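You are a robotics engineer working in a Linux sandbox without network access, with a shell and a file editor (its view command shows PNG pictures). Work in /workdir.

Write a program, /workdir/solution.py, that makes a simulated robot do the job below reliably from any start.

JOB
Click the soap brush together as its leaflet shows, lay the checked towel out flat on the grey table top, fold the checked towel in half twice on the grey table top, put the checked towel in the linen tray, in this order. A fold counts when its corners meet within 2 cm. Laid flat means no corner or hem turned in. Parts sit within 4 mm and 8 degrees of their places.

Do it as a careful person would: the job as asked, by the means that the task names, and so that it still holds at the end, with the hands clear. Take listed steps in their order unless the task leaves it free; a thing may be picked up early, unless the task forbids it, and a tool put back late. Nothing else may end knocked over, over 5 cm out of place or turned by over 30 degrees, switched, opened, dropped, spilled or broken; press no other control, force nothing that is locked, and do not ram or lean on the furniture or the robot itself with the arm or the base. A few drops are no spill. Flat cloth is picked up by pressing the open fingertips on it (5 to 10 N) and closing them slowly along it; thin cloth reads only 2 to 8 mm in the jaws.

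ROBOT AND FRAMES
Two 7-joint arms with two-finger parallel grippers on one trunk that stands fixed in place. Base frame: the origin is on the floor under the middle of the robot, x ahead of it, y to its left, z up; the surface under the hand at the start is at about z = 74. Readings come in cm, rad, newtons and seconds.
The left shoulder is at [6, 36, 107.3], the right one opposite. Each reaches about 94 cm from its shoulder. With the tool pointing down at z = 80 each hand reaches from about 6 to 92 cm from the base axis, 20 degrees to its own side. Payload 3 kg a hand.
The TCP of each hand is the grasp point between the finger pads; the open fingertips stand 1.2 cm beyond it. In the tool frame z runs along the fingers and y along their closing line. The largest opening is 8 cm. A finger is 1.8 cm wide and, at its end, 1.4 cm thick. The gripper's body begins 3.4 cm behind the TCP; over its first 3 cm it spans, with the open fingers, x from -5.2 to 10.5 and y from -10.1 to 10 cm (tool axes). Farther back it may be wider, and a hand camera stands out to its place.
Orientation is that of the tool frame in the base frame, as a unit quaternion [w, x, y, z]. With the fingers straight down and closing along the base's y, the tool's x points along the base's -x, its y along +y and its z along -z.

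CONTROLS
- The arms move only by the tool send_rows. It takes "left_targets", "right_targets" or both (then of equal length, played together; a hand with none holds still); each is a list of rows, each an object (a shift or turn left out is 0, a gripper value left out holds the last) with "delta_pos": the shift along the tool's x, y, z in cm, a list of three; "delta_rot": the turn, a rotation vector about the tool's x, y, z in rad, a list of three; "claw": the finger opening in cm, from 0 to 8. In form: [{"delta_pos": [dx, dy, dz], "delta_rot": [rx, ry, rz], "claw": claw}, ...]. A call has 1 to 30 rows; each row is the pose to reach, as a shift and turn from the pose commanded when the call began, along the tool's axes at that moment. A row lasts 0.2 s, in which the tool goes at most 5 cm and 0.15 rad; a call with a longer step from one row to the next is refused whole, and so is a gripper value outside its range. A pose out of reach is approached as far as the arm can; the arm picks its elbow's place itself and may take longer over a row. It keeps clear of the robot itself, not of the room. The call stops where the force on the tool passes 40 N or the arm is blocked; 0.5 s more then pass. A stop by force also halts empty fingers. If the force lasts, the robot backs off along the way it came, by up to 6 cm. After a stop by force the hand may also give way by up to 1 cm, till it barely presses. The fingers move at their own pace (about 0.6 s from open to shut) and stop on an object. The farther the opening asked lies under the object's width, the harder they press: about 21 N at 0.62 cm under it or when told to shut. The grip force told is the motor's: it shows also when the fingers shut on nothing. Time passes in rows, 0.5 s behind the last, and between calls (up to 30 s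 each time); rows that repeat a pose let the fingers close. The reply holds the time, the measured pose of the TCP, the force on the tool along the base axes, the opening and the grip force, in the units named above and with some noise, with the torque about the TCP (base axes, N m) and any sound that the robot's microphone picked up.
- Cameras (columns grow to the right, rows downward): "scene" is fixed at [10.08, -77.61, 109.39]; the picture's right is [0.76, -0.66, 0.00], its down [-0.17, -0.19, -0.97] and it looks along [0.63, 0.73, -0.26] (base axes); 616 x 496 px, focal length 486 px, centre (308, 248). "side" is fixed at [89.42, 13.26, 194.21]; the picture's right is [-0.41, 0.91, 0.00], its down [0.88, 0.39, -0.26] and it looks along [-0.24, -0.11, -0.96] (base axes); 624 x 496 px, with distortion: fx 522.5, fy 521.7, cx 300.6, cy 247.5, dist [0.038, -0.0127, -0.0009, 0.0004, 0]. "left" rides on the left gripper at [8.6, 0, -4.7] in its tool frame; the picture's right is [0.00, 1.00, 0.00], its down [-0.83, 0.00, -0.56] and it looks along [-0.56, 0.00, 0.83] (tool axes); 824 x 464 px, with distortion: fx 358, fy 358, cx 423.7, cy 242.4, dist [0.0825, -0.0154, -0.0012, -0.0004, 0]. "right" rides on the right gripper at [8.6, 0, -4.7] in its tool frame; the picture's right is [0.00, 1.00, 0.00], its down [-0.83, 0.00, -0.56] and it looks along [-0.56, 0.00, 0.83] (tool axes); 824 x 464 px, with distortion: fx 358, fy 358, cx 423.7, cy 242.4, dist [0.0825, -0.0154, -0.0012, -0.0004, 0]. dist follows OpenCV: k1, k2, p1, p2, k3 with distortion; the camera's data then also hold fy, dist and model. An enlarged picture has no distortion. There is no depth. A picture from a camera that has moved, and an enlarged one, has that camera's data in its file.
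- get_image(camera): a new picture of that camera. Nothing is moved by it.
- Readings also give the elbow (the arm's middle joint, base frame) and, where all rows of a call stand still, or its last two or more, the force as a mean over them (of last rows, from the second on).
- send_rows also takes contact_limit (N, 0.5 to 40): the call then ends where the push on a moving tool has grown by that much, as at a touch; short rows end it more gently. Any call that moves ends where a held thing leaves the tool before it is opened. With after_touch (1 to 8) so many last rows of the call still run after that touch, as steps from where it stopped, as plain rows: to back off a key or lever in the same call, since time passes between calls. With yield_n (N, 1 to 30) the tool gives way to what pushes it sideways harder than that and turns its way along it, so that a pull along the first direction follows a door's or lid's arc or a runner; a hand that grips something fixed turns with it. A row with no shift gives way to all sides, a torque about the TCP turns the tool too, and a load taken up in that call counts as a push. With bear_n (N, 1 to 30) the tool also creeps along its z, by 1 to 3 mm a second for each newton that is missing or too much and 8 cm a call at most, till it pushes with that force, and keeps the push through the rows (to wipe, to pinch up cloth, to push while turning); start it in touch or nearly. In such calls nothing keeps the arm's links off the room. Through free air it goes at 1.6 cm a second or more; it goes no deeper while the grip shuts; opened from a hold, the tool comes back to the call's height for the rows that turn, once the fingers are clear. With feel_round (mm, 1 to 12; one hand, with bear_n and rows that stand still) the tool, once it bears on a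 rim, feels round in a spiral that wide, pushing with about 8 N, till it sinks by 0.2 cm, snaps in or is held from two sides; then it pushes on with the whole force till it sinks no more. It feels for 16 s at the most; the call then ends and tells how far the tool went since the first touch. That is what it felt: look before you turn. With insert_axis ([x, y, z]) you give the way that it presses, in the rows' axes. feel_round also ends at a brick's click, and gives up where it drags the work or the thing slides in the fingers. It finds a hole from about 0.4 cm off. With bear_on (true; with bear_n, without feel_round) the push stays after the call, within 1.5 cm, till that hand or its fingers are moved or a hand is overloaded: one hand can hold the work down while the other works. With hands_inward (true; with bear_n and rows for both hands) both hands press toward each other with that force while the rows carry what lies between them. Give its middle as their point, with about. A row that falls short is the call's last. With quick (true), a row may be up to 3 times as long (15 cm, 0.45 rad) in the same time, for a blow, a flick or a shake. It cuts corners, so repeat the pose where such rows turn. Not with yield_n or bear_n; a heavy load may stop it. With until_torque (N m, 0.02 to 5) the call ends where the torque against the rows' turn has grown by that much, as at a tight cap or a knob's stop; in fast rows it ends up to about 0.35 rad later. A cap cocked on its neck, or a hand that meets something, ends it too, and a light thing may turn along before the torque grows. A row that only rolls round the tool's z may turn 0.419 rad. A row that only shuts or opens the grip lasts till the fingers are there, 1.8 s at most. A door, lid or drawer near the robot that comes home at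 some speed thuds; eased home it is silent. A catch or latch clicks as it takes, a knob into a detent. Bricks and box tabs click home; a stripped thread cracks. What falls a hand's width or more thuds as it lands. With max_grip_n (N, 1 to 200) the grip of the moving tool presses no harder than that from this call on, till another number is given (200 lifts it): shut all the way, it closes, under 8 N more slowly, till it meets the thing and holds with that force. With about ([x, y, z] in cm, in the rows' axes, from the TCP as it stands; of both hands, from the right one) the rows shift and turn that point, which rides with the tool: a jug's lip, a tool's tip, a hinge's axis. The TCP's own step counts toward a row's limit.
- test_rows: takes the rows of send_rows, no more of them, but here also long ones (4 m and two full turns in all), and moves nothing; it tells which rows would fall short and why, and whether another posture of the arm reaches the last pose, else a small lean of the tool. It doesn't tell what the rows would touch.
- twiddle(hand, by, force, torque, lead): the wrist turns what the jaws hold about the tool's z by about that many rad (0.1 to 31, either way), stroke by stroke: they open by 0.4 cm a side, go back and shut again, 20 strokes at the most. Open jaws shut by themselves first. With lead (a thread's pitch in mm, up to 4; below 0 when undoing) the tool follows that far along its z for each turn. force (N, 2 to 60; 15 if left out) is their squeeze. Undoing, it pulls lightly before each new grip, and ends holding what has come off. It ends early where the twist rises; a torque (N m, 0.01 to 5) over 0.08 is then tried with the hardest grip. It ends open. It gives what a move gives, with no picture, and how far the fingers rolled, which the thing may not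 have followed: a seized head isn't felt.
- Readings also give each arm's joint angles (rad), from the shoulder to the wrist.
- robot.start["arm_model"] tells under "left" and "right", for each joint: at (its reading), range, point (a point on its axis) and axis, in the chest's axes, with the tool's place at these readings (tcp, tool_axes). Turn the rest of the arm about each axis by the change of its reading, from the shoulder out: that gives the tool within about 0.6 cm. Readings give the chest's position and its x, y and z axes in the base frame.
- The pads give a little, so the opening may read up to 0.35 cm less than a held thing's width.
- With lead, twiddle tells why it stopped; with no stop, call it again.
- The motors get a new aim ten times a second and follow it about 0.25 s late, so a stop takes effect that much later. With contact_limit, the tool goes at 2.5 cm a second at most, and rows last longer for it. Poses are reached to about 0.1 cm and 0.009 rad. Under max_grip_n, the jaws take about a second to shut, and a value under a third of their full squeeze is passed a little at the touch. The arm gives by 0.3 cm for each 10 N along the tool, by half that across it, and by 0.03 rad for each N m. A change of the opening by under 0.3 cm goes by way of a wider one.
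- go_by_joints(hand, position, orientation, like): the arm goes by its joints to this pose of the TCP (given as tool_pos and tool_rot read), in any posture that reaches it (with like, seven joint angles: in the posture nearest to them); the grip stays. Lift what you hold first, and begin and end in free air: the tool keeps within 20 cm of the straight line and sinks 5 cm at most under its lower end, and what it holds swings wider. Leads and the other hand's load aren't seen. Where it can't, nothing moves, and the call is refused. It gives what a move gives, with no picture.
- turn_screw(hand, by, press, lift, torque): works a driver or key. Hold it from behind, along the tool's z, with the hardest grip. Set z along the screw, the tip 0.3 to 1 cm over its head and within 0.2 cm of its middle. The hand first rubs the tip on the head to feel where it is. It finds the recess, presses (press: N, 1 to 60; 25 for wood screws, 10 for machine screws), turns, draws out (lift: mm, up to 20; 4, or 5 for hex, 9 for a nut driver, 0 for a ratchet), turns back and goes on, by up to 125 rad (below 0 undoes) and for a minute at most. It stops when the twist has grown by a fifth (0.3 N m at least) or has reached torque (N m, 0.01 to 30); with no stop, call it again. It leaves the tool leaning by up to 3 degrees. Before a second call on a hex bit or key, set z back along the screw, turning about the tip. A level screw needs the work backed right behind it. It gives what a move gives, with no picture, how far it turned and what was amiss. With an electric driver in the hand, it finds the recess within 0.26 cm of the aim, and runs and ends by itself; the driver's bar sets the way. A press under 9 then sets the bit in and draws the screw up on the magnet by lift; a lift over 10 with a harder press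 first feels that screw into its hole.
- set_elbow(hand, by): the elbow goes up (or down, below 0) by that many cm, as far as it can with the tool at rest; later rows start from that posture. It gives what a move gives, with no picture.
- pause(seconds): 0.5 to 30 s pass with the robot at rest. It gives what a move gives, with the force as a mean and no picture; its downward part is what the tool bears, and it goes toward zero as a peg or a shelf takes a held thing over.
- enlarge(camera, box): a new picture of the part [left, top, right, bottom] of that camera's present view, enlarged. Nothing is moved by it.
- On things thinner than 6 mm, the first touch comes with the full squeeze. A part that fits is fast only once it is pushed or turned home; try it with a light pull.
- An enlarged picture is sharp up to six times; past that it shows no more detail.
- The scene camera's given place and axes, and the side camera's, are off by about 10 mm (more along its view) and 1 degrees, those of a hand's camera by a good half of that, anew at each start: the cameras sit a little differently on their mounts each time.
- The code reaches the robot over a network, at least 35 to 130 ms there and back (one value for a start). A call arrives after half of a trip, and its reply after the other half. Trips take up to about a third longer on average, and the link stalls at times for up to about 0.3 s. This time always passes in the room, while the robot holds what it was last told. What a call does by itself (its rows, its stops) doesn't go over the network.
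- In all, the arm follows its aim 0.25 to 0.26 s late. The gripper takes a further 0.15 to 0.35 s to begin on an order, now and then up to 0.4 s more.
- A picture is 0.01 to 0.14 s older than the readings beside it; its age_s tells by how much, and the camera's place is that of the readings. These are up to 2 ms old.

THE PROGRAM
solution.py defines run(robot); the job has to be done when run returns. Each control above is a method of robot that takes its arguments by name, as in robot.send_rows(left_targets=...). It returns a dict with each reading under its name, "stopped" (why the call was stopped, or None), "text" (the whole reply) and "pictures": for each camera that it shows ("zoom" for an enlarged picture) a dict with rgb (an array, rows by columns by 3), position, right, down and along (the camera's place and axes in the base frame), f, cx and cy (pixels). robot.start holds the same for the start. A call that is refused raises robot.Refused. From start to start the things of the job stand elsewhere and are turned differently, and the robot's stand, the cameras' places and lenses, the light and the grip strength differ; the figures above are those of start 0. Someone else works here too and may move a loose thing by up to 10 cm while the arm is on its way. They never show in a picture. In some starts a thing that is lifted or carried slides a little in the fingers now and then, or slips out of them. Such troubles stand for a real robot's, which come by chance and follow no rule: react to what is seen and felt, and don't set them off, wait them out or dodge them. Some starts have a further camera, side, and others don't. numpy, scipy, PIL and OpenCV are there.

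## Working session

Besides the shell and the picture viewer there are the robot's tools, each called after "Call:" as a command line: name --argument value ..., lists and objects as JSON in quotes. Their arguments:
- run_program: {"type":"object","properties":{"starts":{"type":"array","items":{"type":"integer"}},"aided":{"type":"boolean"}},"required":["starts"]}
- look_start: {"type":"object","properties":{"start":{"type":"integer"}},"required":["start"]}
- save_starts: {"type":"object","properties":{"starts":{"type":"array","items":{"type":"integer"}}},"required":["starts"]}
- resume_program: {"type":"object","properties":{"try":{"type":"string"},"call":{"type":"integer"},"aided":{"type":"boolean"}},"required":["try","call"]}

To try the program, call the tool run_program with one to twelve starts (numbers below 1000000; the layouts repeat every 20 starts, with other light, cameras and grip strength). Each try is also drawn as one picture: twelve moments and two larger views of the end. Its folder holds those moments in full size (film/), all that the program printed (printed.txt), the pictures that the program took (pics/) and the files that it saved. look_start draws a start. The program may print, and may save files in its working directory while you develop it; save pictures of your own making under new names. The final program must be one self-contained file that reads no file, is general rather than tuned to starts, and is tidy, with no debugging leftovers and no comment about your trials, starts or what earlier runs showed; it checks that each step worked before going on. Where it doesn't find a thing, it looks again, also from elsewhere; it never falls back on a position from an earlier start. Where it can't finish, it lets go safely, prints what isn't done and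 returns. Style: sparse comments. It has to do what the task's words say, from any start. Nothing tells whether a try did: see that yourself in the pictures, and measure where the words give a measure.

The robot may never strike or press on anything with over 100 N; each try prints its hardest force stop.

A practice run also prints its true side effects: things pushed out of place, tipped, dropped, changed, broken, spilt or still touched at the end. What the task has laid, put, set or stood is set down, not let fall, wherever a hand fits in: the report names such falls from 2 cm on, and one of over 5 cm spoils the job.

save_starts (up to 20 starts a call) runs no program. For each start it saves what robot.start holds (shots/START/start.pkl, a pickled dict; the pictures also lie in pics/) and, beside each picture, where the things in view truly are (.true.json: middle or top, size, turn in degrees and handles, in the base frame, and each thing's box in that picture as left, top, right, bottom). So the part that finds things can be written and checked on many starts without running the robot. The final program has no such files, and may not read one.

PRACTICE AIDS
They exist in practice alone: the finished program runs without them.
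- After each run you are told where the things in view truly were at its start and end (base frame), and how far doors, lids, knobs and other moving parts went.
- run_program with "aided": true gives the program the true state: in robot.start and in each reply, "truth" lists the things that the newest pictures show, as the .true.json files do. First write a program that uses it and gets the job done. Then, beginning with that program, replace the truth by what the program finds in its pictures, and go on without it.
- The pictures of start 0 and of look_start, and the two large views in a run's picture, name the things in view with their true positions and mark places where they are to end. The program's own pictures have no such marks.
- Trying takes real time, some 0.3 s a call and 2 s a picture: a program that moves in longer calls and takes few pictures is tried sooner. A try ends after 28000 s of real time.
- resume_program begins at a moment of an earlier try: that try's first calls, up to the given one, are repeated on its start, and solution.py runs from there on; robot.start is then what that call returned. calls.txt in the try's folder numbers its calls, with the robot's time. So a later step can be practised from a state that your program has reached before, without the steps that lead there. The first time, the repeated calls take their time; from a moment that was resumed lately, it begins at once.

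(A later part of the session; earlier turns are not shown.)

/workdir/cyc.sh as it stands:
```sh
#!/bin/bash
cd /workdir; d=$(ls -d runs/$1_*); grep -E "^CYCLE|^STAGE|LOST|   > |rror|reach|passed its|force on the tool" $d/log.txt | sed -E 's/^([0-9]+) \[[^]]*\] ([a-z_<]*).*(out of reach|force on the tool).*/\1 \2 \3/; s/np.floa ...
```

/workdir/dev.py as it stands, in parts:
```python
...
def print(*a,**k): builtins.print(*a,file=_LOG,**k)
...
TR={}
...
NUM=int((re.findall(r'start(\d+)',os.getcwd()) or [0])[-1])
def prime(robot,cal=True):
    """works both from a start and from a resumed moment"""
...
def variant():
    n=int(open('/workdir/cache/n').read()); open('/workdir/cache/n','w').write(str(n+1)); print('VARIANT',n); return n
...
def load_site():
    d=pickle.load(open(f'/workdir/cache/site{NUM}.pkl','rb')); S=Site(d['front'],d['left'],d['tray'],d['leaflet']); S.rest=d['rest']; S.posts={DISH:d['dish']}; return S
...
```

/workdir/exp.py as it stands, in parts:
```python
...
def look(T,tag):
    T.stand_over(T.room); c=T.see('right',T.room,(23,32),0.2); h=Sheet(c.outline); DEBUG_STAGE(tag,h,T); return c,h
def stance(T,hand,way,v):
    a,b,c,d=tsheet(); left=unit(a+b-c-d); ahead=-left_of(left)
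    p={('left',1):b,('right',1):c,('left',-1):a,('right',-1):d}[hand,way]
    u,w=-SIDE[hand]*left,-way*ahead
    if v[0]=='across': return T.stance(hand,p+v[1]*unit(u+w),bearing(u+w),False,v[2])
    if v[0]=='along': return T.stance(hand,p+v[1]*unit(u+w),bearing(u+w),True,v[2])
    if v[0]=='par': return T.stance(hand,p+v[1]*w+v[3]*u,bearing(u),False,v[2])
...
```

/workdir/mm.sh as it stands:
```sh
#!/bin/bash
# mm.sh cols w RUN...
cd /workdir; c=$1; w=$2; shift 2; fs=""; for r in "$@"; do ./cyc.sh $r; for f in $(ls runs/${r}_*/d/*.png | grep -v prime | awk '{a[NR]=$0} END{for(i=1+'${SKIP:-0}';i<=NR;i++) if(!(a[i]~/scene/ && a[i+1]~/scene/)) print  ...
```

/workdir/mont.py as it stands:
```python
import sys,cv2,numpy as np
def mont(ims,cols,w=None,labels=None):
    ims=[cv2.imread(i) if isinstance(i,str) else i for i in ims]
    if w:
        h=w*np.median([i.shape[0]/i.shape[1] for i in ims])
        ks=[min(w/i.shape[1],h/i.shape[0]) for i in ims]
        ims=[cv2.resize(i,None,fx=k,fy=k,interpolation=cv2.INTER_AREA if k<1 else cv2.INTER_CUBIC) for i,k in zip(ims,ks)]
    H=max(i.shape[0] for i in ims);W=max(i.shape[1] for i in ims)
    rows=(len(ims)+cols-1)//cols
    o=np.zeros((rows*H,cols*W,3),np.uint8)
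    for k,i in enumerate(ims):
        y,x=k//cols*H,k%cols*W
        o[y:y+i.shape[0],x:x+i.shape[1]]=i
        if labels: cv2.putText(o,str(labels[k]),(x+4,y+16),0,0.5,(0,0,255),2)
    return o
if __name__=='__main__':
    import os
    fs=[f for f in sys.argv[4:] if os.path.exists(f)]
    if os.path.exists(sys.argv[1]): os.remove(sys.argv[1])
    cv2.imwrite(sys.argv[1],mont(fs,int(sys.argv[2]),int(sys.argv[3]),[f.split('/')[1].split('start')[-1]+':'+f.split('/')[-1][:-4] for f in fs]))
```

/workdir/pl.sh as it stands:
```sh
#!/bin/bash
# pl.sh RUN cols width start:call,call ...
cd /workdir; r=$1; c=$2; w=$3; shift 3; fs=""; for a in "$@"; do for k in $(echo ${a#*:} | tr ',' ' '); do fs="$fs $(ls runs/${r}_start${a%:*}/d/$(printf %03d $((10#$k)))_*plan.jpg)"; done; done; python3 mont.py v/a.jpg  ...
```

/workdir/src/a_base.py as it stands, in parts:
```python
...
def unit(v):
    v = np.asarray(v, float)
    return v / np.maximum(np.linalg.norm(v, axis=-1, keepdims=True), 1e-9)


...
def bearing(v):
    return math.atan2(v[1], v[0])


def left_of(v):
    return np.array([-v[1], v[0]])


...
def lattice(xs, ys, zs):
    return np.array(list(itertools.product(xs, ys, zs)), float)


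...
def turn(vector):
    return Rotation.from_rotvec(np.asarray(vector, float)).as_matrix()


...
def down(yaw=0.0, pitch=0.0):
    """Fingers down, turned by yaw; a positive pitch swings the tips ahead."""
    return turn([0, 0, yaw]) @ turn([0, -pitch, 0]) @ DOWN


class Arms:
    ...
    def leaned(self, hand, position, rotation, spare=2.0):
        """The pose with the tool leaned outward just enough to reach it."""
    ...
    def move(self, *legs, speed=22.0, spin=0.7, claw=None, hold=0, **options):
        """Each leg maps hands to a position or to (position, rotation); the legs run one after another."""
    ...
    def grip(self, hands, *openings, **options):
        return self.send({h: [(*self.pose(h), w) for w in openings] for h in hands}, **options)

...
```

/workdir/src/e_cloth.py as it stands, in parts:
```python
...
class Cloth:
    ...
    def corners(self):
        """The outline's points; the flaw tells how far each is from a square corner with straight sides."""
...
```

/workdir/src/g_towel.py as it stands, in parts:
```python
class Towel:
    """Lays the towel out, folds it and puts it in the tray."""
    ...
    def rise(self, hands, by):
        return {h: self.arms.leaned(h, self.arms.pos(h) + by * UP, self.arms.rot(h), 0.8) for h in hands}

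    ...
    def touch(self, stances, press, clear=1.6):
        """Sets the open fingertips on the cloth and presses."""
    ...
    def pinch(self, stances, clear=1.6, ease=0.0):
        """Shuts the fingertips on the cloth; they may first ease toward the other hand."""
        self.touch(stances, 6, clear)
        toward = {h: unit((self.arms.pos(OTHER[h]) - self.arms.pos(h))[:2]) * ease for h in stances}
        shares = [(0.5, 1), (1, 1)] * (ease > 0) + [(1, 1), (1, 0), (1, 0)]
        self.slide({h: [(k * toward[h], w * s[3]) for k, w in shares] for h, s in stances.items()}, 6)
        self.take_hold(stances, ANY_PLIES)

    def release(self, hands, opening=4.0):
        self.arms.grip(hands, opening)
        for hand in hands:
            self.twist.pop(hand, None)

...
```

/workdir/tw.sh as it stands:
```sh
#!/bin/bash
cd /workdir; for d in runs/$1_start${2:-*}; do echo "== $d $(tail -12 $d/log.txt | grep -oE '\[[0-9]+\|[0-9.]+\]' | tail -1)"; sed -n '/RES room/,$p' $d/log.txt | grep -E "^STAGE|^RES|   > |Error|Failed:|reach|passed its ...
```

Call:
run_program --starts '[41,42,44,46,47,48,50,51]' --aided true

```text
start 41: the program ran to its end; ended at 547 s after 282 calls; force stops 0; side effects: check towel is still touched; picture: runs/063_start41/film.png
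truly, at the start (base frame, cm): brush dish middle [69.2, 8.1, 75.0], turned 172.0 degrees; bristle head middle [53.7, 17.1, 76.1], turned 58.0 degrees; brush seal middle [66.5, 25.2, 74.9], turned -61.0 degrees; soap chamber middle [55.8, 32.3, 76.2], turned 100.0 degrees; push top middle [77.5, 17.3, 74.9], turned -159.0 degrees; checked towel middle [64.2, -15.6, 75.9], its own corners [[57.5, -6.3, 74.1], [67.0, -11.5, 74.1], [70.7, -12.6, 74.1], [56.0, -28.0, 74.1]], 22% lying open; grey table top top [77.8, -9.8, 74.0], turned -90.0 degrees; linen tray top [71.9, -42.3, 74.6], turned -99.0 degrees; ring rest middle [66.5, 25.2, 74.3], turned -61.0 degrees; linen tray middle [71.9, -42.3, 75.4], turned -99.0 degrees
truly, at the end (base frame, cm): brush dish middle [65.4, 33.3, 75.0], turned 174.0 degrees; bristle head middle [65.4, 33.5, 76.9], turned 58.0 degrees; brush seal middle [65.5, 33.5, 77.9], turned -62.0 degrees; soap chamber middle [65.4, 33.5, 80.4], turned 100.0 degrees; push top middle [65.4, 33.5, 82.9], turned -171.0 degrees; checked towel middle [66.6, -3.6, 74.1], its own corners [[50.6, 19.9, 74.1], [83.7, 19.0, 74.1], [83.3, -27.1, 74.1], [50.5, -26.3, 75.0]], 97% lying open; grey table top top [77.8, -9.8, 74.0], turned -90.0 degrees; linen tray top [71.9, -42.3, 74.6], turned -99.0 degrees; ring rest middle [66.6, 25.2, 74.3], turned -60.0 degrees; linen tray middle [71.9, -42.3, 75.4], turned -99.0 degrees; soap brush leaflet middle [93.1, 1.0, 87.3], turned -93.0 degrees

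start 42: the program ran to its end; ended at 478 s after 252 calls; force stops 1, the hardest at 40 N; side effects: none; picture: runs/063_start42/film.png
truly, at the start (base frame, cm): brush dish middle [65.2, 19.0, 75.0], turned -92.0 degrees; bristle head middle [49.6, 15.4, 76.1], turned -178.0 degrees; brush seal middle [81.3, 17.8, 74.9], turned -103.0 degrees; soap chamber middle [58.8, 31.2, 76.2], turned 134.0 degrees; push top middle [61.4, 8.7, 74.9], turned -126.0 degrees; checked towel middle [67.7, -12.1, 75.8], its own corners [[58.0, -3.6, 74.1], [68.7, -5.6, 74.1], [69.9, -6.7, 74.2], [68.6, -23.1, 74.1]], 24% lying open; grey table top top [77.8, -9.8, 74.0], turned -90.0 degrees; linen tray top [72.2, -39.8, 74.6], turned -83.0 degrees; ring rest middle [81.3, 17.8, 74.3], turned -103.0 degrees; linen tray middle [72.2, -39.8, 75.4], turned -83.0 degrees
truly, at the end (base frame, cm): brush dish middle [65.6, 33.4, 75.0], turned -89.0 degrees; bristle head middle [65.5, 33.6, 76.9], turned -177.0 degrees; brush seal middle [65.5, 33.6, 77.9], turned -102.0 degrees; soap chamber middle [65.5, 33.6, 80.4], turned 145.0 degrees; push top middle [65.5, 33.6, 82.9], turned 176.0 degrees; checked towel middle [64.5, -1.1, 74.5], its own corners [[58.2, 20.9, 74.1], [57.4, 19.6, 75.6], [56.2, -21.7, 74.6], [57.2, -21.4, 74.1]], 44% lying open; grey table top top [77.8, -9.8, 74.0], turned -90.0 degrees; linen tray top [72.2, -39.8, 74.6], turned -83.0 degrees; linen tray middle [72.2, -39.8, 75.4], turned -83.0 degrees; ring rest middle [81.2, 17.9, 74.3], turned -103.0 degrees

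start 44: the program ran to its end; ended at 650 s after 326 calls; force stops 0; side effects: none; picture: runs/063_start44/film.png
truly, at the start (base frame, cm): brush dish middle [63.4, 21.5, 75.0], turned 88.0 degrees; bristle head middle [53.5, 21.8, 76.1], turned -37.0 degrees; brush seal middle [78.5, 33.5, 74.9], turned -71.0 degrees; soap chamber middle [78.4, 17.1, 76.2], turned 43.0 degrees; push top middle [53.9, 32.2, 74.9], turned -134.0 degrees; checked towel middle [63.7, -10.8, 75.8], its own corners [[57.9, 0.3, 74.1], [67.0, -5.0, 74.1], [70.3, -6.8, 74.5], [52.8, -26.2, 74.3]], 25% lying open; grey table top top [77.8, -4.8, 74.0], turned -90.0 degrees; linen tray top [78.8, -36.9, 74.6], turned -101.0 degrees; ring rest middle [78.5, 33.5, 74.3], turned -71.0 degrees; linen tray middle [78.8, -36.9, 75.4], turned -101.0 degrees
truly, at the end (base frame, cm): brush dish middle [65.5, 38.3, 75.0], turned 90.0 degrees; bristle head middle [65.3, 38.3, 76.9], turned -37.0 degrees; brush seal middle [65.3, 38.4, 77.9], turned -71.0 degrees; soap chamber middle [65.3, 38.3, 80.4], turned 32.0 degrees; push top middle [65.3, 38.3, 82.9], turned -134.0 degrees; checked towel middle [68.7, 2.1, 74.4], its own corners [[81.5, 24.1, 74.1], [56.3, 17.7, 74.2], [53.1, -20.8, 74.1], [81.0, -19.2, 74.3]], 70% lying open; grey table top top [77.8, -4.8, 74.0], turned -90.0 degrees; linen tray top [78.8, -36.9, 74.6], turned -101.0 degrees; ring rest middle [78.5, 33.5, 74.3], turned -71.0 degrees; soap brush leaflet middle [97.0, 17.6, 87.3], turned -89.0 degrees; linen tray middle [78.8, -36.9, 75.4], turned -101.0 degrees; dish drainer leaflet middle [93.4, 17.2, 54.3], turned -90.0 degrees

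start 46: the program ran to its end; ended at 722 s after 365 calls; force stops 0; side effects: check towel is still touched; picture: runs/063_start46/film.png
truly, at the start (base frame, cm): brush dish middle [84.9, 29.7, 75.0], turned -11.0 degrees; bristle head middle [71.8, 30.4, 76.1], turned 73.0 degrees; brush seal middle [79.2, 40.6, 74.9], turned -115.0 degrees; soap chamber middle [58.2, 37.7, 76.2], turned -156.0 degrees; push top middle [58.7, 20.5, 74.9], turned 173.0 degrees; checked towel middle [70.1, -0.9, 75.8], its own corners [[67.8, 10.9, 74.1], [75.4, 3.2, 74.2], [78.1, 2.9, 74.1], [57.5, -7.1, 74.1]], 23% lying open; grey table top top [82.7, 0.2, 74.0], turned -90.0 degrees; linen tray top [83.0, -31.9, 74.6], turned -93.0 degrees
truly, at the end (base frame, cm): brush dish middle [69.1, 43.2, 75.0], turned -13.0 degrees; bristle head middle [69.2, 43.2, 76.9], turned 79.0 degrees; brush seal middle [69.2, 43.2, 77.9], turned -93.0 degrees; soap chamber middle [69.2, 43.2, 80.4], turned -157.0 degrees; push top middle [69.2, 43.2, 82.9], turned 173.0 degrees; checked towel middle [71.4, 5.0, 74.1], its own corners [[87.2, 29.3, 74.1], [57.3, 24.0, 77.2], [56.3, -19.4, 74.8], [88.2, -16.7, 74.4]], 97% lying open; grey table top top [82.7, 0.2, 74.0], turned -90.0 degrees; linen tray top [83.0, -31.9, 74.6], turned -93.0 degrees; ring rest middle [79.2, 40.6, 74.3], turned -116.0 degrees; linen tray middle [83.0, -31.9, 75.4], turned -93.0 degrees; soap brush leaflet middle [102.5, 24.2, 87.3], turned -89.0 degrees

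start 47: the program ran to its end; ended at 444 s after 233 calls; force stops 0; side effects: none; picture: runs/063_start47/film.png
truly, at the start (base frame, cm): brush dish middle [74.1, 18.8, 75.0], turned -115.0 degrees; bristle head middle [67.2, 31.6, 76.1], turned 54.0 degrees; brush seal middle [69.2, 41.2, 74.9], turned -70.0 degrees; soap chamber middle [56.0, 25.5, 76.2], turned 154.0 degrees; push top middle [46.1, 40.1, 74.9], turned -130.0 degrees; checked towel middle [67.2, -0.8, 75.9], its own corners [[64.6, 11.0, 74.1], [71.6, 3.0, 74.2], [73.4, 2.3, 74.1], [58.5, -7.0, 74.1]], 21% lying open; grey table top top [72.7, 0.2, 74.0], turned -90.0 degrees; linen tray top [62.2, -29.9, 74.6], turned -85.0 degrees; ring rest middle [69.2, 41.2, 74.3], turned -70.0 degrees; linen tray middle [62.2, -29.9, 75.4], turned -85.0 degrees; soap brush leaflet middle [93.4, 20.2, 87.3], turned -90.0 degrees
truly, at the end (base frame, cm): brush dish middle [59.1, 43.0, 75.0], turned -119.0 degrees; bristle head middle [59.1, 42.8, 76.9], turned 52.0 degrees; brush seal middle [59.1, 42.8, 77.9], turned -80.0 degrees; soap chamber middle [59.1, 42.8, 80.4], turned 152.0 degrees; push top middle [59.1, 42.8, 82.9], turned -134.0 degrees; checked towel middle [61.2, 8.7, 74.2], its own corners [[44.8, 26.7, 74.3], [75.1, 32.0, 74.9], [77.3, -15.1, 74.2], [44.2, -13.0, 74.6]], 89% lying open; grey table top top [72.7, 0.2, 74.0], turned -90.0 degrees; linen tray top [62.2, -29.9, 74.6], turned -85.0 degrees; linen tray middle [62.2, -29.9, 75.4], turned -85.0 degrees; ring rest middle [69.2, 41.9, 74.3], turned -70.0 degrees

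start 48: the program ran to its end; ended at 463 s after 248 calls; force stops 0; side effects: none; picture: runs/063_start48/film.png
truly, at the start (base frame, cm): brush dish middle [65.0, 16.3, 75.0], turned -173.0 degrees; bristle head middle [55.5, 31.2, 76.1], turned 173.0 degrees; brush seal middle [83.1, 37.0, 74.9], turned -96.0 degrees; soap chamber middle [71.4, 28.0, 76.2], turned -146.0 degrees; push top middle [53.7, 21.5, 74.9], turned -106.0 degrees; checked towel middle [58.3, -7.6, 75.9], its own corners [[54.9, 4.6, 74.1], [62.6, -3.0, 74.1], [63.2, -3.8, 76.8], [49.7, -16.5, 74.1]], 24% lying open; grey table top top [72.8, -4.8, 74.0], turned -90.0 degrees; linen tray top [64.3, -34.9, 74.6], turned -82.0 degrees; linen tray middle [64.3, -34.9, 75.4], turned -82.0 degrees; soap brush leaflet middle [89.8, 10.1, 87.3], turned -85.0 degrees
truly, at the end (base frame, cm): brush dish middle [60.5, 38.3, 75.0], turned -171.0 degrees; bristle head middle [60.4, 38.5, 76.9], turned 174.0 degrees; brush seal middle [60.4, 38.5, 77.9], turned -12.0 degrees; soap chamber middle [60.4, 38.5, 80.4], turned -168.0 degrees; push top middle [60.4, 38.5, 82.9], turned -106.0 degrees; checked towel middle [61.1, 3.6, 74.2], its own corners [[75.8, 28.2, 74.1], [43.4, 25.4, 74.9], [45.2, -19.8, 74.1], [77.7, -19.3, 74.1]], 95% lying open; grey table top top [72.8, -4.8, 74.0], turned -90.0 degrees; linen tray top [64.3, -34.9, 74.6], turned -82.0 degrees; linen tray middle [64.3, -34.9, 75.4], turned -82.0 degrees; ring rest middle [83.0, 36.9, 74.3], turned -96.0 degrees
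truly, parts that move: door lever turns from 0 (shut) to 40 (open) degrees: -0 at the start, -0 to -0 on the way, -0 at the end

start 50: the program ran to its end; ended at 569 s after 269 calls; force stops 2, the hardest at 40 N; side effects: check towel is still touched; picture: runs/063_start50/film.png
truly, at the start (base frame, cm): brush dish middle [52.5, 22.1, 75.0], turned -77.0 degrees; bristle head middle [60.2, 7.0, 76.1], turned -24.0 degrees; brush seal middle [62.1, 33.2, 74.9], turned -78.0 degrees; soap chamber middle [38.2, 12.2, 76.2], turned 28.0 degrees; push top middle [34.7, 24.3, 74.9], turned 58.0 degrees; checked towel middle [55.9, -7.8, 76.0], its own corners [[52.2, 2.9, 74.1], [59.6, -4.5, 74.2], [62.4, -5.7, 74.1], [44.7, -15.4, 74.5]], 21% lying open; grey table top top [62.7, -9.8, 74.0], turned -90.0 degrees; linen tray top [53.2, -42.1, 74.6], turned -87.0 degrees; ring rest middle [62.1, 33.2, 74.3], turned -78.0 degrees; linen tray middle [53.2, -42.1, 75.4], turned -87.0 degrees; soap brush leaflet middle [79.9, 11.9, 87.3], turned -88.0 degrees
truly, at the end (base frame, cm): brush dish middle [50.4, 33.3, 75.0], turned -76.0 degrees; bristle head middle [50.4, 33.3, 76.9], turned -70.0 degrees; brush seal middle [50.5, 33.4, 77.9], turned -78.0 degrees; soap chamber middle [50.4, 33.3, 80.4], turned 28.0 degrees; push top middle [50.4, 33.3, 82.9], turned 58.0 degrees; checked towel middle [51.5, -5.5, 74.2], its own corners [[34.9, 18.1, 74.8], [67.6, 18.3, 74.1], [63.6, -26.8, 74.6], [35.7, -28.3, 75.6]], 93% lying open; grey table top top [62.7, -9.8, 74.0], turned -90.0 degrees; linen tray top [53.2, -42.1, 74.6], turned -87.0 degrees; soap brush leaflet middle [79.9, 11.9, 87.3], turned -88.0 degrees; ring rest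 middle [62.1, 33.2, 74.3], turned -79.0 degrees; linen tray middle [53.2, -42.1, 75.4], turned -87.0 degrees; dish drainer leaflet middle [78.4, 12.2, 54.3], turned -90.0 degrees
truly, parts that move: door lever turns from 0 (shut) to 40 (open) degrees: -0 at the start, -0 to -0 on the way, -0 at the end

start 51: the program ran to its end; ended at 616 s after 324 calls; force stops 1, the hardest at 40 N; side effects: check towel is still touched; picture: runs/063_start51/film.png
truly, at the start (base frame, cm): brush dish middle [62.4, 49.7, 75.0], turned 35.0 degrees; bristle head middle [50.2, 36.5, 76.1], turned -31.0 degrees; brush seal middle [81.9, 43.9, 74.9], turned -75.0 degrees; soap chamber middle [62.7, 24.0, 76.2], turned -55.0 degrees; push top middle [58.0, 32.4, 74.9], turned 65.0 degrees; checked towel middle [64.7, 3.2, 75.9], its own corners [[60.0, 15.0, 74.1], [68.7, 9.0, 74.1], [71.5, 7.4, 74.1], [55.9, -5.2, 74.1]], 22% lying open; grey table top top [77.7, 5.2, 74.0], turned -90.0 degrees; linen tray top [72.5, -24.0, 74.6], turned -93.0 degrees; linen tray middle [72.5, -24.0, 75.4], turned -93.0 degrees; ring rest middle [81.9, 43.9, 74.3], turned -75.0 degrees
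truly, at the end (base frame, cm): brush dish middle [65.3, 48.5, 75.0], turned 35.0 degrees; bristle head middle [65.4, 48.3, 76.9], turned -29.0 degrees; brush seal middle [65.4, 48.3, 77.9], turned -83.0 degrees; soap chamber middle [65.4, 48.3, 80.4], turned -55.0 degrees; push top middle [65.4, 48.3, 82.9], turned 65.0 degrees; checked towel middle [68.0, 12.8, 74.1], its own corners [[83.3, 37.8, 74.1], [52.2, 33.5, 75.7], [53.5, -11.8, 74.9], [81.4, -4.9, 74.3]], 97% lying open; grey table top top [77.7, 5.2, 74.0], turned -90.0 degrees; linen tray top [72.5, -24.0, 74.6], turned -93.0 degrees; linen tray middle [72.5, -24.0, 75.4], turned -93.0 degrees; ring rest middle [81.9, 43.8, 74.3], turned -75.0 degrees; soap brush leaflet middle [96.1, 14.8, 87.3], turned -89.0 degrees
```

```bash
cd /workdir && ./tw.sh 063
```

```text
== runs/063_start41 [919|546.8]
RES room [65 -4];
 S -1 @111 open 0.22;hems [];r 0.24;hang r 50.8;c[-3 16] 0.3;l 0.37;hang l 47.95;c[-12 -12] 0.52;r 0.44;hang r 50.95;c[-6 15] 0.19;l 0.25;span 53.14;weave 30;c[ 5 -12] 0.15;r 0.29;span 42.43;
 S -1 @170 mid[ 2 -0] L[46.9 45.4] W[32.5 32.2] r2.1 b0.6 a0.953 open 0.95;smooth;
 S -1 @177 mid[ 2 -1] L[46.8 47.3] W[31.9 32.9] r2.6 b0.8 a0.956 open 0.97;smooth;
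 S -1 @184 mid[ 2 -1] L[46.9 46.8] W[32.5 32.5] r2.2 b0.9 a0.968 open 0.97;hems [((0.6), -1)];l 0.25 r 0.22;span 41.47;
 S -1 @196 mid[ 0 -1] L[44.5 47.2] W[31.7 32.2] r1.0 b0.4 a0.952 open 0.93;smooth;
 S 0 @203 mid[-0 -1] L[47.4 47.1] W[33.1 33.5] r0.8 b0.2 a1.019 open 0.99;l 0.25 r 0.27;
 S 1 @213 mid[-2 -0] L[47.6 47.7] W[16.9 16.8] r0.9 b0.8 a0.519 open 0.5 PAIRS [ 0.7 -0.6] [ 0.3 -0.6];shut 0.78;r 0.73;
 S -1 @224 mid[-3 -3] L[25.7 23.3] W[17 15.8] r2.4 b3.3 a0.248 open 0.25 SPREAD 5.1 [ 0.3 -0.2 1.9 -2 ];hems [];r 1.12;hang r 38.65;c[-11 11] 0.66;l 0.25;hang l 51.4;c[ 6 -12] 0.35;r 0.26;span 56.59;weave 35;c[ 9 -8] 0.17;r 0.26;span 41.81;
 S -1 @271 mid[1 0] L[46.5 44.7] W[32.8 31.9] r1.5 b1.4 a0.958 open 0.94;smooth;
 S -1 @278 mid[ 2 -0] L[46.5 47.3] W[32.1 32.4] r1.6 b1.0 a0.964 open 0.97;smooth;<run_path>.Failed: the towel does not come to lie as it should;
== runs/063_start42 [752|477.4]
RES room [66 -1];
 S -1 @110 open 0.24;hems [];r 0.38;hang r 48.25;c[-1 13] 0.55;l 0.27;hang l 51.7;c[ -1 -12] 0.19;r 0.25;span 55.58;weave 49;c[-15 -27] 0.96;149 slide<pinch 40N;r 0.27;c[ 7 11] 0.96;l 0.23;span 40.52;
 S -1 @166 mid[1 1] L[46.5 43.8] W[33.3 32.5] r3.3 b3.8 a0.910 open 0.89;hems [((0.4), -1)];l 0.26 r 0.22;span 41.8;
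 S -1 @178 mid[ 1 -0] L[45.2 47.1] W[32.2 33 ] r1.2 b1.6 a0.977 open 0.96;smooth;
 S -1 @185 mid[ 0 -0] L[47.2 47.2] W[33.6 33.4] r2.3 b1.4 a1.024 open 1.0;smooth;
 S -1 @192 mid[-0 -0] L[47.3 47.2] W[33.7 33.2] r2.3 b1.4 a1.028 open 1.0;hems [((0.4), -1)];l 0.36 r 0.2;span 39.39;
 S -1 @204 open 0.89;hems [((0.5), -1)];l 0.24 r 0.27;span 41.75;
 S -1 @216 mid[0 0] L[44.3 46.3] W[32.5 32.4] r1.9 b0.8 a0.947 open 0.93;smooth;
 S 0 @223 mid[0 0] L[46.5 46.7] W[32.6 33.5] r0.8 b0.6 a1.002 open 0.97;l 0.25 r 0.25;
 S 1 @233 mid[-1 0] L[47.5 47.5] W[16.6 17.2] r0.8 b0.7 a0.521 open 0.49 PAIRS [-0.8 -1.3] [-0.7 -0.3];shut 1.27;shut 0.37;r 0.35;LOST the pinch did not take the cloth as it should;
 S -1 @244 mid[-1 1] L[41.9 41.8] W[16.9 17.2] r0.7 b0.8 a0.463 open 0.43 PAIRS [-0.8 -1.3] [-0.9 -0.2];hems [((1.9), 1)];r 0.0;LOST the pinch did not take the cloth as it should;<run_path>.Failed: the towel does not come to lie as it should;
== runs/063_start44 [1059|649.6]
RES room [66 2];
 S -1 @110 open 0.25;hems [];r 0.25;hang r 58.0;c[4 9] 0.18;l 0.22;span 56.47;weave 25;c[ 8 -9] 0.15;r 0.27;span 42.12;
 S -1 @145 mid[-1 1] L[46.8 44.4] W[32.7 32 ] r2.4 b0.5 a0.962 open 0.94;smooth;
 S 0 @152 mid[0 1] L[46.6 47 ] W[33.1 33.1] r0.7 b0.6 a0.999 open 0.97;l 0.25 r 0.22;
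 S 1 @162 mid[-1 -0] L[47.5 47.7] W[17 17] r0.7 b0.4 a0.521 open 0.5 PAIRS [ 1.7 -0.3] [ 0.7 -0.3];shut 1.26;shut 0.34;shut 0.33;shut 0.34;shut 0.34;r 0.33;LOST the pinch did not take the cloth as it should;
 S -1 @176 mid[-1 1] L[42.9 42.5] W[16.9 17.2] r1.3 b0.6 a0.468 open 0.45 PAIRS [1.7 0.4] [ 0.7 -0.4];hems [((1.8), 1)];r 0.02;LOST the pinch did not take the cloth as it should;
 S -1 @187 mid[-1 -0] L[44.7 43.6] W[17 16.7] r1.6 b1.2 a0.481 open 0.47 PAIRS [1.7 0.4] [ 0.3 -0.1];hems [((2.1), 1), ((1.6), -1)];r 0.3;hang r 46.45;c[-5 10] 0.34;l 1.11;LOST stopped in row 7 (left hand): the held thing left the tool; the commanded pose is now the measured one;
 S -1 @211 open 0.28;hems [];r 1.0;hang r 55.9;c[-2 12] 0.42;l 1.01;span 56.01;weave 40;c[ 8 -8] 0.33;r 0.21;span 41.53;
 S -1 @250 open 0.43;hems [];r 0.29;hang r 51.55;c[4 9] 0.32;l 0.36;hang l 51.25;c[ 10 -12] 0.53;r 0.26;span 55.67;weave 47;c[-12 -27] 0.42;r 0.35;c[7 8] 0.6;l 0.23;span 38.48;
 S -1 @305 open 0.89;hems [((0.3), -1)];l 0.27 r 0.26;span 41.82;
 S -1 @317 mid[ 0 -1] L[45 45.8] W[32.7 32.5] r2.9 b2.9 a0.921 open 0.89;hems [((1.8), 1), ((1.3), -1)];l 0.32 r 0.27;span 39.3;<run_path>.Failed: the towel does not come to lie as it should;
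== runs/063_start46 [1145|722.3]
RES room [71 6];
 S -1 @152 mid[-1 -8] L[22.5 21.9] W[18.2 17.5] r2.9 b3.8 a0.238 open 0.23;hems [];r 0.18;hang r 60.85;c[-6 7] 0.41;l 0.32;span 49.35;weave 31;c[ 9 -7] 0.11;r 0.28;span 38.92;
 S -1 @187 open 0.7;hems [];r 0.18;hang r 58.45;c[-7 9] 0.8;l 0.29;span 50.52;weave 33;c[10 -6] 0.17;r 0.25;span 41.04;
 S -1 @222 open 0.78;hems [((1.9), 1), ((1.7), -1)];l 0.34 r 0.22;span 37.47;
 S -1 @234 mid[ 0 -0] L[41.6 43.2] W[31.6 33.3] r1.1 b1.1 a0.888 open 0.87;hems [((1.8), 1)];238 slide<pinch out of reach;l 2.87 r 2.87;LOST the pinch did not take the cloth as it should;
 S -1 @244 mid[ 0 -0] L[42 42.3] W[31.8 33.4] r1.6 b1.6 a0.887 open 0.87;hems [];r 0.25;hang r 52.15;c[ 3 12] 0.65;l 0.0;c[ 3 12] 0.6;l 0.26;span 51.0;weave 33;c[10 -7] 0.4;r 0.33;span 38.88;
 S -1 @287 mid[-0 2] L[46.9 44.8] W[31.9 32.2] r1.9 b2.7 a0.962 open 0.94;hems [((0.5), -1)];l 0.3 r 0.19;span 41.58;
 S -1 @299 mid[ 0 -1] L[45.6 45 ] W[31.9 33 ] r2.2 b3.1 a0.957 open 0.92;hems [((0.8), -1)];l 0.26 r 0.27;span 40.26;
 S -1 @311 open 0.78;hems [((3.2), 1)];r 0.25;hang r 53.05;c[-1 16] 0.4;l 0.33;span 56.8;weave 30;c[ 7 -10] 0.16;r 0.0;c[ 7 -8] 0.34;r 0.23;span 42.52;
 S -1 @354 mid[ 0 -2] L[46.4 45.5] W[31.6 33.5] r1.2 b1.7 a0.971 open 0.95;smooth;
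 S -1 @361 mid[ 1 -2] L[46.2 46.5] W[32.2 33.3] r1.2 b1.8 a0.986 open 0.96;smooth;<run_path>.Failed: the towel does not come to lie as it should;
== runs/063_start47 [680|444.0]
RES room [61 8];
 S -1 @111 mid[ 7 -10] L[23.6 22.3] W[15.3 16.5] r2.8 b2.3 a0.226 open 0.21;hems [];r 0.33;hang r 48.7;c[-10 13] 0.15;l 0.23;hang l 56.35;c[ -2 -12] 0.26;r 0.24;span 56.95;weave 29;c[ 8 -8] 0.21;r 0.3;span 42.16;
 S -1 @158 mid[-0 -1] L[43.6 42.3] W[32.5 32 ] r2.1 b0.5 a0.903 open 0.88;smooth;
 S -1 @165 mid[ 0 -1] L[43.6 44.5] W[32.4 33 ] r1.7 b0.3 a0.935 open 0.92;smooth;
 S -1 @172 mid[ 0 -1] L[44.3 44.2] W[32.3 33 ] r2.3 b0.4 a0.942 open 0.91;hems [((1.2), 1), ((0.9), -1)];l 0.24 r 0.25;span 38.67;
 S -1 @184 mid[0 0] L[43.6 45.5] W[31.9 32.9] r1.4 b0.9 a0.926 open 0.91;smooth;
 S -1 @191 mid[0 0] L[44.7 44.7] W[32.7 33.3] r1.8 b0.5 a0.951 open 0.92;smooth;
 S -1 @198 mid[-0 0] L[44.5 45.3] W[32.3 33.5] r1.5 b0.7 a0.948 open 0.92;hems [((0.6), 1), ((1.0), -1)];l 0.22 r 0.24;span 41.94;
 S -1 @210 mid[-0 -1] L[43.9 42.6] W[32.5 32.3] r2.0 b0.4 a0.912 open 0.89;smooth;
 S -1 @217 mid[ 0 -2] L[43.7 44.5] W[32.4 33.2] r2.3 b0.5 a0.942 open 0.92;smooth;
 S -1 @224 mid[ 0 -1] L[44.4 44.1] W[32.5 33.1] r2.2 b0.3 a0.939 open 0.92;hems [((1.1), 1), ((1.0), -1)];l 0.39 r 0.3;span 38.8;<run_path>.Failed: the towel does not come to lie as it should;
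== runs/063_start48 [733|462.6]
RES room [61 3];
 S -1 @110 open 0.24;hems [];r 0.44;hang r 49.9;c[-4 13] 0.48;l 0.0;c[-4 14] 0.42;l 0.27;hang l 52.6;c[ -1 -17] 0.31;r 0.19;span 54.01;weave 31;c[10 -6] 0.11;r 0.25;span 40.27;
 S -1 @165 mid[1 2] L[46.9 46 ] W[32.8 33.3] r1.9 b2.5 a0.993 open 0.98;smooth;
 S -1 @172 mid[1 2] L[46.6 47 ] W[32.5 33.2] r1.9 b2.7 a1.001 open 0.98;hems [((0.4), -1)];l 0.33 r 0.26;span 41.68;
 S -1 @184 mid[-0 -1] L[45.2 45.6] W[32 32.7] r1.8 b1.9 a0.950 open 0.93;smooth;
 S -1 @191 mid[-0 -0] L[47.4 46 ] W[33.8 33.1] r2.3 b2.3 a1.008 open 0.99;smooth;
 S -1 @198 mid[-0 -0] L[47 46.4] W[33.5 33.3] r1.9 b2.0 a1.010 open 0.99;hems [((1.8), 1), ((0.2), -1)];l 0.35 r 0.26;span 40.25;
 S -1 @210 mid[1 0] L[47 44.8] W[28.6 29.9] r1.7 b1.1 a0.871 open 0.85;hems [((1.6), 1), ((-0.1), -1)];l 0.0 r 0.3;LOST the pinch did not take the cloth as it should;
 S -1 @220 mid[1 1] L[44.4 46.3] W[28.5 28.8] r1.3 b1.1 a0.867 open 0.85;hems [((0.6), 1), ((1.5), -1)];l 0.28 r 0.25;span 40.38;
 S -1 @232 mid[2 1] L[46.9 45.6] W[29.6 29.9] r1.4 b1.5 a0.891 open 0.88;smooth;
 S -1 @239 mid[4 1] L[46.9 46.5] W[28.2 30 ] r0.7 b0.5 a0.888 open 0.88;hems [((0.1), -1)];l 0.24 r 0.29;span 42.21;<run_path>.Failed: the towel does not come to lie as it should;
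== runs/063_start50 [933|569.4]
RES room [51 -4];
 S -1 @110 open 0.21;hems [];r 0.3;hang r 49.3;c[ 2 13] 0.56;l 0.48;hang l 46.0;c[ 5 -14] 0.28;r 0.28;hang r 53.8;c[-6 16] 0.86;151 slide<pinch 40N;l 0.29;span 56.77;weave 50;c[-11 -25] 0.62;r 0.33;c[4 7] 0.33;l 0.31;span 34.76;179 unwind;
 S -1 @181 open 0.77;hems [((1.0), -1)];l 0.28 r 0.26;span 41.35;
 S -1 @193 open 0.86;hems [((1.7), -1)];197 slide<pinch 40N;l 0.27 r 0.23;span 39.73;205 unwind;
 S -1 @207 mid[ 2 -1] L[43.8 40.2] W[28.3 27.1] r2.1 b1.1 a0.769 open 0.75;hems [((2.8), 1), ((1.4), -1)];l 0.27 r 0.38;span 39.12;
 S -1 @219 mid[-1 -1] L[44.2 45.1] W[30.8 31.7] r2.3 b1.9 a0.909 open 0.86;smooth;
 S -1 @226 mid[-2 -1] L[45.2 46.2] W[31.2 33 ] r2.1 b1.9 a0.950 open 0.9;smooth;
 S -1 @233 mid[-2 -1] L[45.4 45.9] W[31.3 32.9] r2.2 b1.9 a0.950 open 0.9;hems [((1.3), 1), ((0.8), -1)];l 0.2 r 0.32;span 40.57;244 unwind;
 S -1 @246 open 0.92;hems [((0.7), -1)];l 0.27 r 0.28;span 41.19;
 S -1 @258 mid[-0 -0] L[43.8 43.6] W[31.7 31.6] r1.5 b1.8 a0.907 open 0.88;smooth;
 S -1 @265 mid[-0 -0] L[45 44.8] W[32.4 31 ] r2.1 b0.8 a0.942 open 0.91;smooth;<run_path>.Failed: the towel does not come to lie as it should;
== runs/063_start51 [1019|616.2]
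RES room [66 14];
 S -1 @131 mid[ -0 -12] L[24.4 22.6] W[17.5 16.9] r3.2 b4.4 a0.227 open 0.22;hems [];r 0.34;hang r 47.35;c[-3 12] 0.2;l 0.25;hang l 56.5;c[ 3 -15] 0.82;r 0.31;span 57.09;weave 49;c[-16 -27] 1.24;170 slide<pinch 40N;r 0.33;c[ 8 10] 0.17;l 0.27;span 42.17;
 S -1 @187 mid[-0 1] L[46.7 43.7] W[33.3 31.2] r2.4 b0.6 a0.952 open 0.93;smooth;
 S 0 @194 mid[1 1] L[46.4 45.9] W[33.1 32.1] r0.8 b0.4 a0.980 open 0.95;l 0.27 r 0.26;
 S -1 @204 mid[-1 0] L[47.5 46.7] W[17.3 17.8] r1.5 b0.5 a0.521 open 0.51 PAIRS [0.7 0.7] [-2.8 0.6];hems [((0.6), 1), ((0.5), -1)];r 0.31;hang r 47.65;c[ 2 11] 0.17;l 0.23;hang l 48.25;c[ -5 -13] 0.31;r 0.3;hang r 45.25;c[ 5 18] 0.82;l 0.39;hang l 48.7;c[ 5 -17] 0.33;r 0.32;span 55.68;weave 33;c[ 6 -7] 0.16;r 0.19;span 39.84;
 S -1 @275 mid[ 1 -1] L[45.4 42.5] W[31.4 35 ] r2.9 b3.7 a0.885 open 0.86;hems [((2.7), 1), ((1.5), -1)];l 0.19 r 0.27;span 40.25;
 S -1 @287 mid[0 1] L[44.9 46.1] W[32.9 31.7] r1.6 b2.3 a0.957 open 0.93;smooth;
 S -1 @294 mid[-0 1] L[47.4 46.2] W[33.3 32.3] r1.3 b1.8 a1.001 open 0.98;smooth;
 S -1 @301 mid[-0 1] L[46.9 47.1] W[33.4 32.7] r1.7 b2.4 a1.003 open 0.98;hems [((0.7), 1), ((1.2), -1)];l 0.32 r 0.24;span 42.37;
 S -1 @313 mid[ 1 -2] L[46.8 45 ] W[30.9 31.3] r1.8 b1.5 a0.922 open 0.89;smooth;
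 S -1 @320 mid[ 2 -1] L[46.8 47.3] W[33.1 32 ] r1.4 b2.0 a0.991 open 0.97;smooth;<run_path>.Failed: the towel does not come to lie as it should;
```

```bash
cd /workdir && ./pl.sh 063 4 480 41:184,278,224 42:192 46:361 47:172 48:172,198 51:301,320,204 50:233
```

```text
(no output)
```

View /workdir/v/a.jpg

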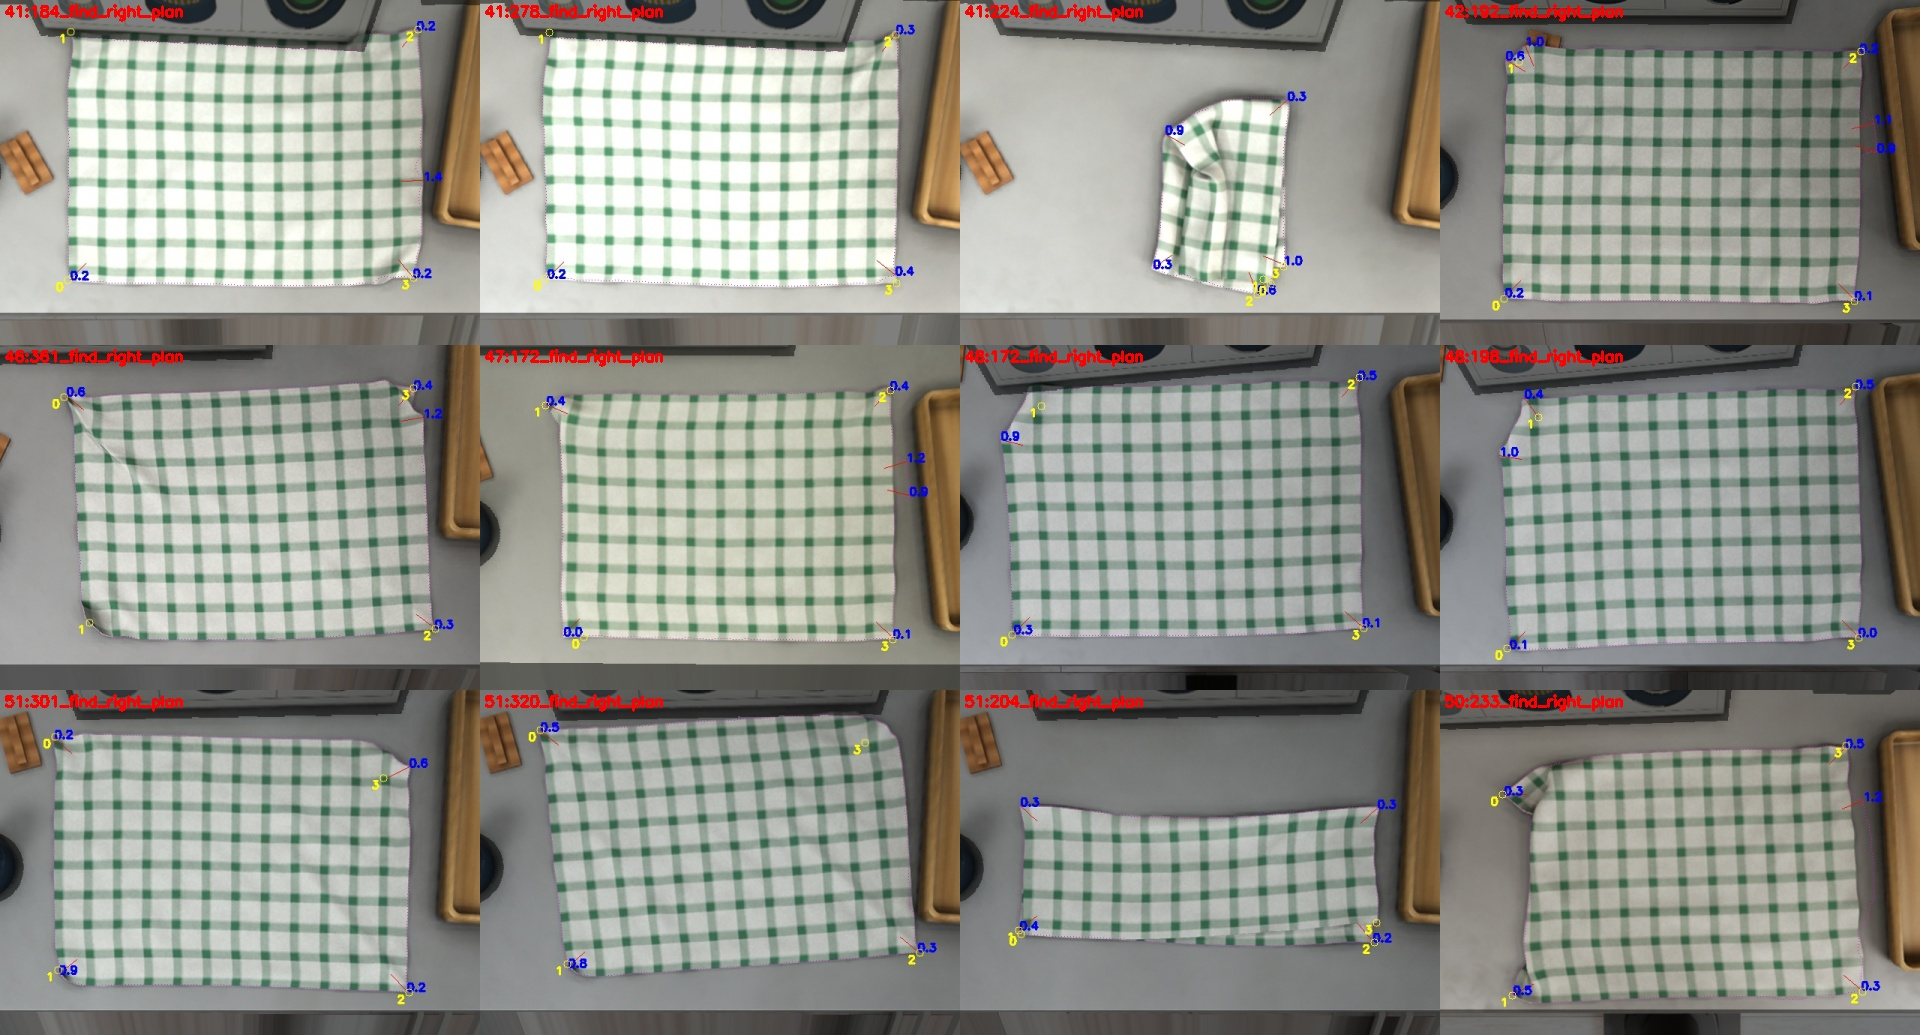

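```bash
cd /workdir && cat >> exp.py <<'E'
def cornerof(h,k):
    hand='left' if k<2 else 'right'; u=-SIDE[hand]*h.left; w=h.ahead*(1 if k in(0,3) else -1)
    return hand,h.corners[k],unit(u+w)
def dig(R,T,h,k,depth,path):
    A=T.arms; hand,p,n=cornerof(h,k); o=OTHER[hand]
    A.go(o,A.leaned(o,at(p+[-4,-SIDE[hand]*30],74+10),down(SIDE[hand]*1.45,0.7)),claw=8)
    s=T.stance(hand,p+depth*n,bearing(n),False,5); T.pinch({hand:s}); r0=A.rot(hand); tip=A.pos(hand)+TIP*r0[:,2]
    for run,z,pitch,pic in path:
        r=turn(at(left_of(n),0)*pitch)@r0; A.go(hand,(at(tip[:2]+run*n,74+z)-TIP*r[:,2],r),speed=10)
        if pic: T.eyes.look(o,at(tip[:2]+(run-4)*n,76)+lattice((-7,7),(-3,3),(-3,5))); print('   >',TR['checked towel']['own_corners'][1])
    T.release([hand],5)
def iron(R,T,h,k,z):
    A=T.arms; hand,p,n=cornerof(h,k); o=OTHER[hand]
    q=h.middle+12*n; so=T.stance(o,q,bearing(-n),False,3); s=T.stance(hand,p+8*n,bearing(n),False,0.5)
    T.touch({hand:s,o:so},4); p0=A.pos(hand)
    A.go(hand,p0+z*UP,p0+z*UP-7.5*at(n,0),speed=6); A.grip([hand],None,None,None,bear_n=5); A.move(T.rise(HANDS,6))
E
cat > solution.py <<'E'
exec(open('/workdir/dev.py').read()); exec(open('/workdir/exp.py').read())
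@guarded
def run(robot):
    v=variant(); R,A,E=prime(robot); T=Towel(A,E,load_site())
    c,h=look(T,'a'); print('CYCLE',v)
    if NUM==48: dig(R,T,h,1,8,[(-3,4,0.6,1),(-1,1.2,0.6,1),(4,1.0,0,1),(0,0.8,0,0)])
    if NUM==51: iron(R,T,h,0,0.2); c,h=look(T,'b'); dig(R,T,h,2,8,[(-3,5,0.0,1),(0,2.5,0.0,1),(4,1.0,0,1),(0,0.8,0,0)])
    c,h=look(T,'b')
E
echo 0 > cache/n
```

```text
(no output)
```

Call:
resume_program --try "063_start48" --call 198 --aided true

```text
start 48: the program ran to its end; ended at 376 s after 23 calls; force stops 0; side effects: none; picture: runs/064_start48/film.png
truly, at the start (base frame, cm): brush dish middle [65.0, 16.3, 75.0], turned -173.0 degrees; bristle head middle [55.5, 31.2, 76.1], turned 173.0 degrees; brush seal middle [83.1, 37.0, 74.9], turned -96.0 degrees; soap chamber middle [71.4, 28.0, 76.2], turned -146.0 degrees; push top middle [53.7, 21.5, 74.9], turned -106.0 degrees; checked towel middle [58.3, -7.6, 75.9], its own corners [[54.9, 4.6, 74.1], [62.6, -3.0, 74.1], [63.2, -3.8, 76.8], [49.7, -16.5, 74.1]], 24% lying open; grey table top top [72.8, -4.8, 74.0], turned -90.0 degrees; linen tray top [64.3, -34.9, 74.6], turned -82.0 degrees; linen tray middle [64.3, -34.9, 75.4], turned -82.0 degrees; soap brush leaflet middle [89.8, 10.1, 87.3], turned -85.0 degrees
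truly, at the end (base frame, cm): brush dish middle [60.5, 38.3, 75.0], turned -171.0 degrees; bristle head middle [60.4, 38.5, 76.9], turned 174.0 degrees; brush seal middle [60.4, 38.5, 77.9], turned -12.0 degrees; soap chamber middle [60.4, 38.5, 80.4], turned -168.0 degrees; push top middle [60.4, 38.5, 82.9], turned -106.0 degrees; checked towel middle [63.1, 6.6, 74.3], its own corners [[47.8, 29.8, 75.4], [75.2, 21.5, 74.3], [80.8, -15.1, 74.6], [47.4, -16.9, 74.2]], 90% lying open; grey table top top [72.8, -4.8, 74.0], turned -90.0 degrees; linen tray top [64.3, -34.9, 74.6], turned -82.0 degrees
truly, parts that move: door lever turns from 0 (shut) to 40 (open) degrees: -0 at the start, -0 to -0 on the way, -0 at the end
```

Call:
resume_program --try "063_start51" --call 301 --aided true

```text
start 51: the program ran to its end; ended at 562 s after 6 calls; force stops 1, the hardest at 40 N; side effects: none; picture: runs/065_start51/film.png
truly, at the start (base frame, cm): brush dish middle [62.4, 49.7, 75.0], turned 35.0 degrees; bristle head middle [50.2, 36.5, 76.1], turned -31.0 degrees; brush seal middle [81.9, 43.9, 74.9], turned -75.0 degrees; soap chamber middle [62.7, 24.0, 76.2], turned -55.0 degrees; push top middle [58.0, 32.4, 74.9], turned 65.0 degrees; checked towel middle [64.7, 3.2, 75.9], its own corners [[60.0, 15.0, 74.1], [68.7, 9.0, 74.1], [71.5, 7.4, 74.1], [55.9, -5.2, 74.1]], 22% lying open; grey table top top [77.7, 5.2, 74.0], turned -90.0 degrees; linen tray top [72.5, -24.0, 74.6], turned -93.0 degrees; linen tray middle [72.5, -24.0, 75.4], turned -93.0 degrees; ring rest middle [81.9, 43.9, 74.3], turned -75.0 degrees
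truly, at the end (base frame, cm): brush dish middle [65.3, 48.5, 75.0], turned 35.0 degrees; bristle head middle [65.4, 48.3, 76.9], turned -29.0 degrees; brush seal middle [65.4, 48.3, 77.9], turned -83.0 degrees; soap chamber middle [65.4, 48.3, 80.4], turned -55.0 degrees; push top middle [65.4, 48.3, 82.9], turned 65.0 degrees; checked towel middle [65.9, 15.4, 74.2], its own corners [[82.7, 39.0, 74.1], [51.4, 37.6, 75.7], [48.5, -8.1, 74.7], [77.2, -4.9, 74.1]], 98% lying open; grey table top top [77.7, 5.2, 74.0], turned -90.0 degrees; linen tray top [72.5, -24.0, 74.6], turned -93.0 degrees
```

```bash
cd /workdir && SKIP=1 ./mm.sh 5 390 064 065
```

```text
STAGE a @006 mid[-0. -1.] L[47.1 46.4] W[33.5 33.3] r1.8 b2.1 a1.009 open 0.99;
C 0;pinched l 0.24;[77.5, 23.2, 77.4];[76.9, 22.4, 75.4];[73.0, 21.1, 74.1];STAGE b @023 open 0.9;
STAGE a @006 mid[-0. 1.] L[46.9 47. ] W[33.4 32.7] r1.7 b2.4 a1.003 open 0.98;
C 1;
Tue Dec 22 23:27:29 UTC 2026
```

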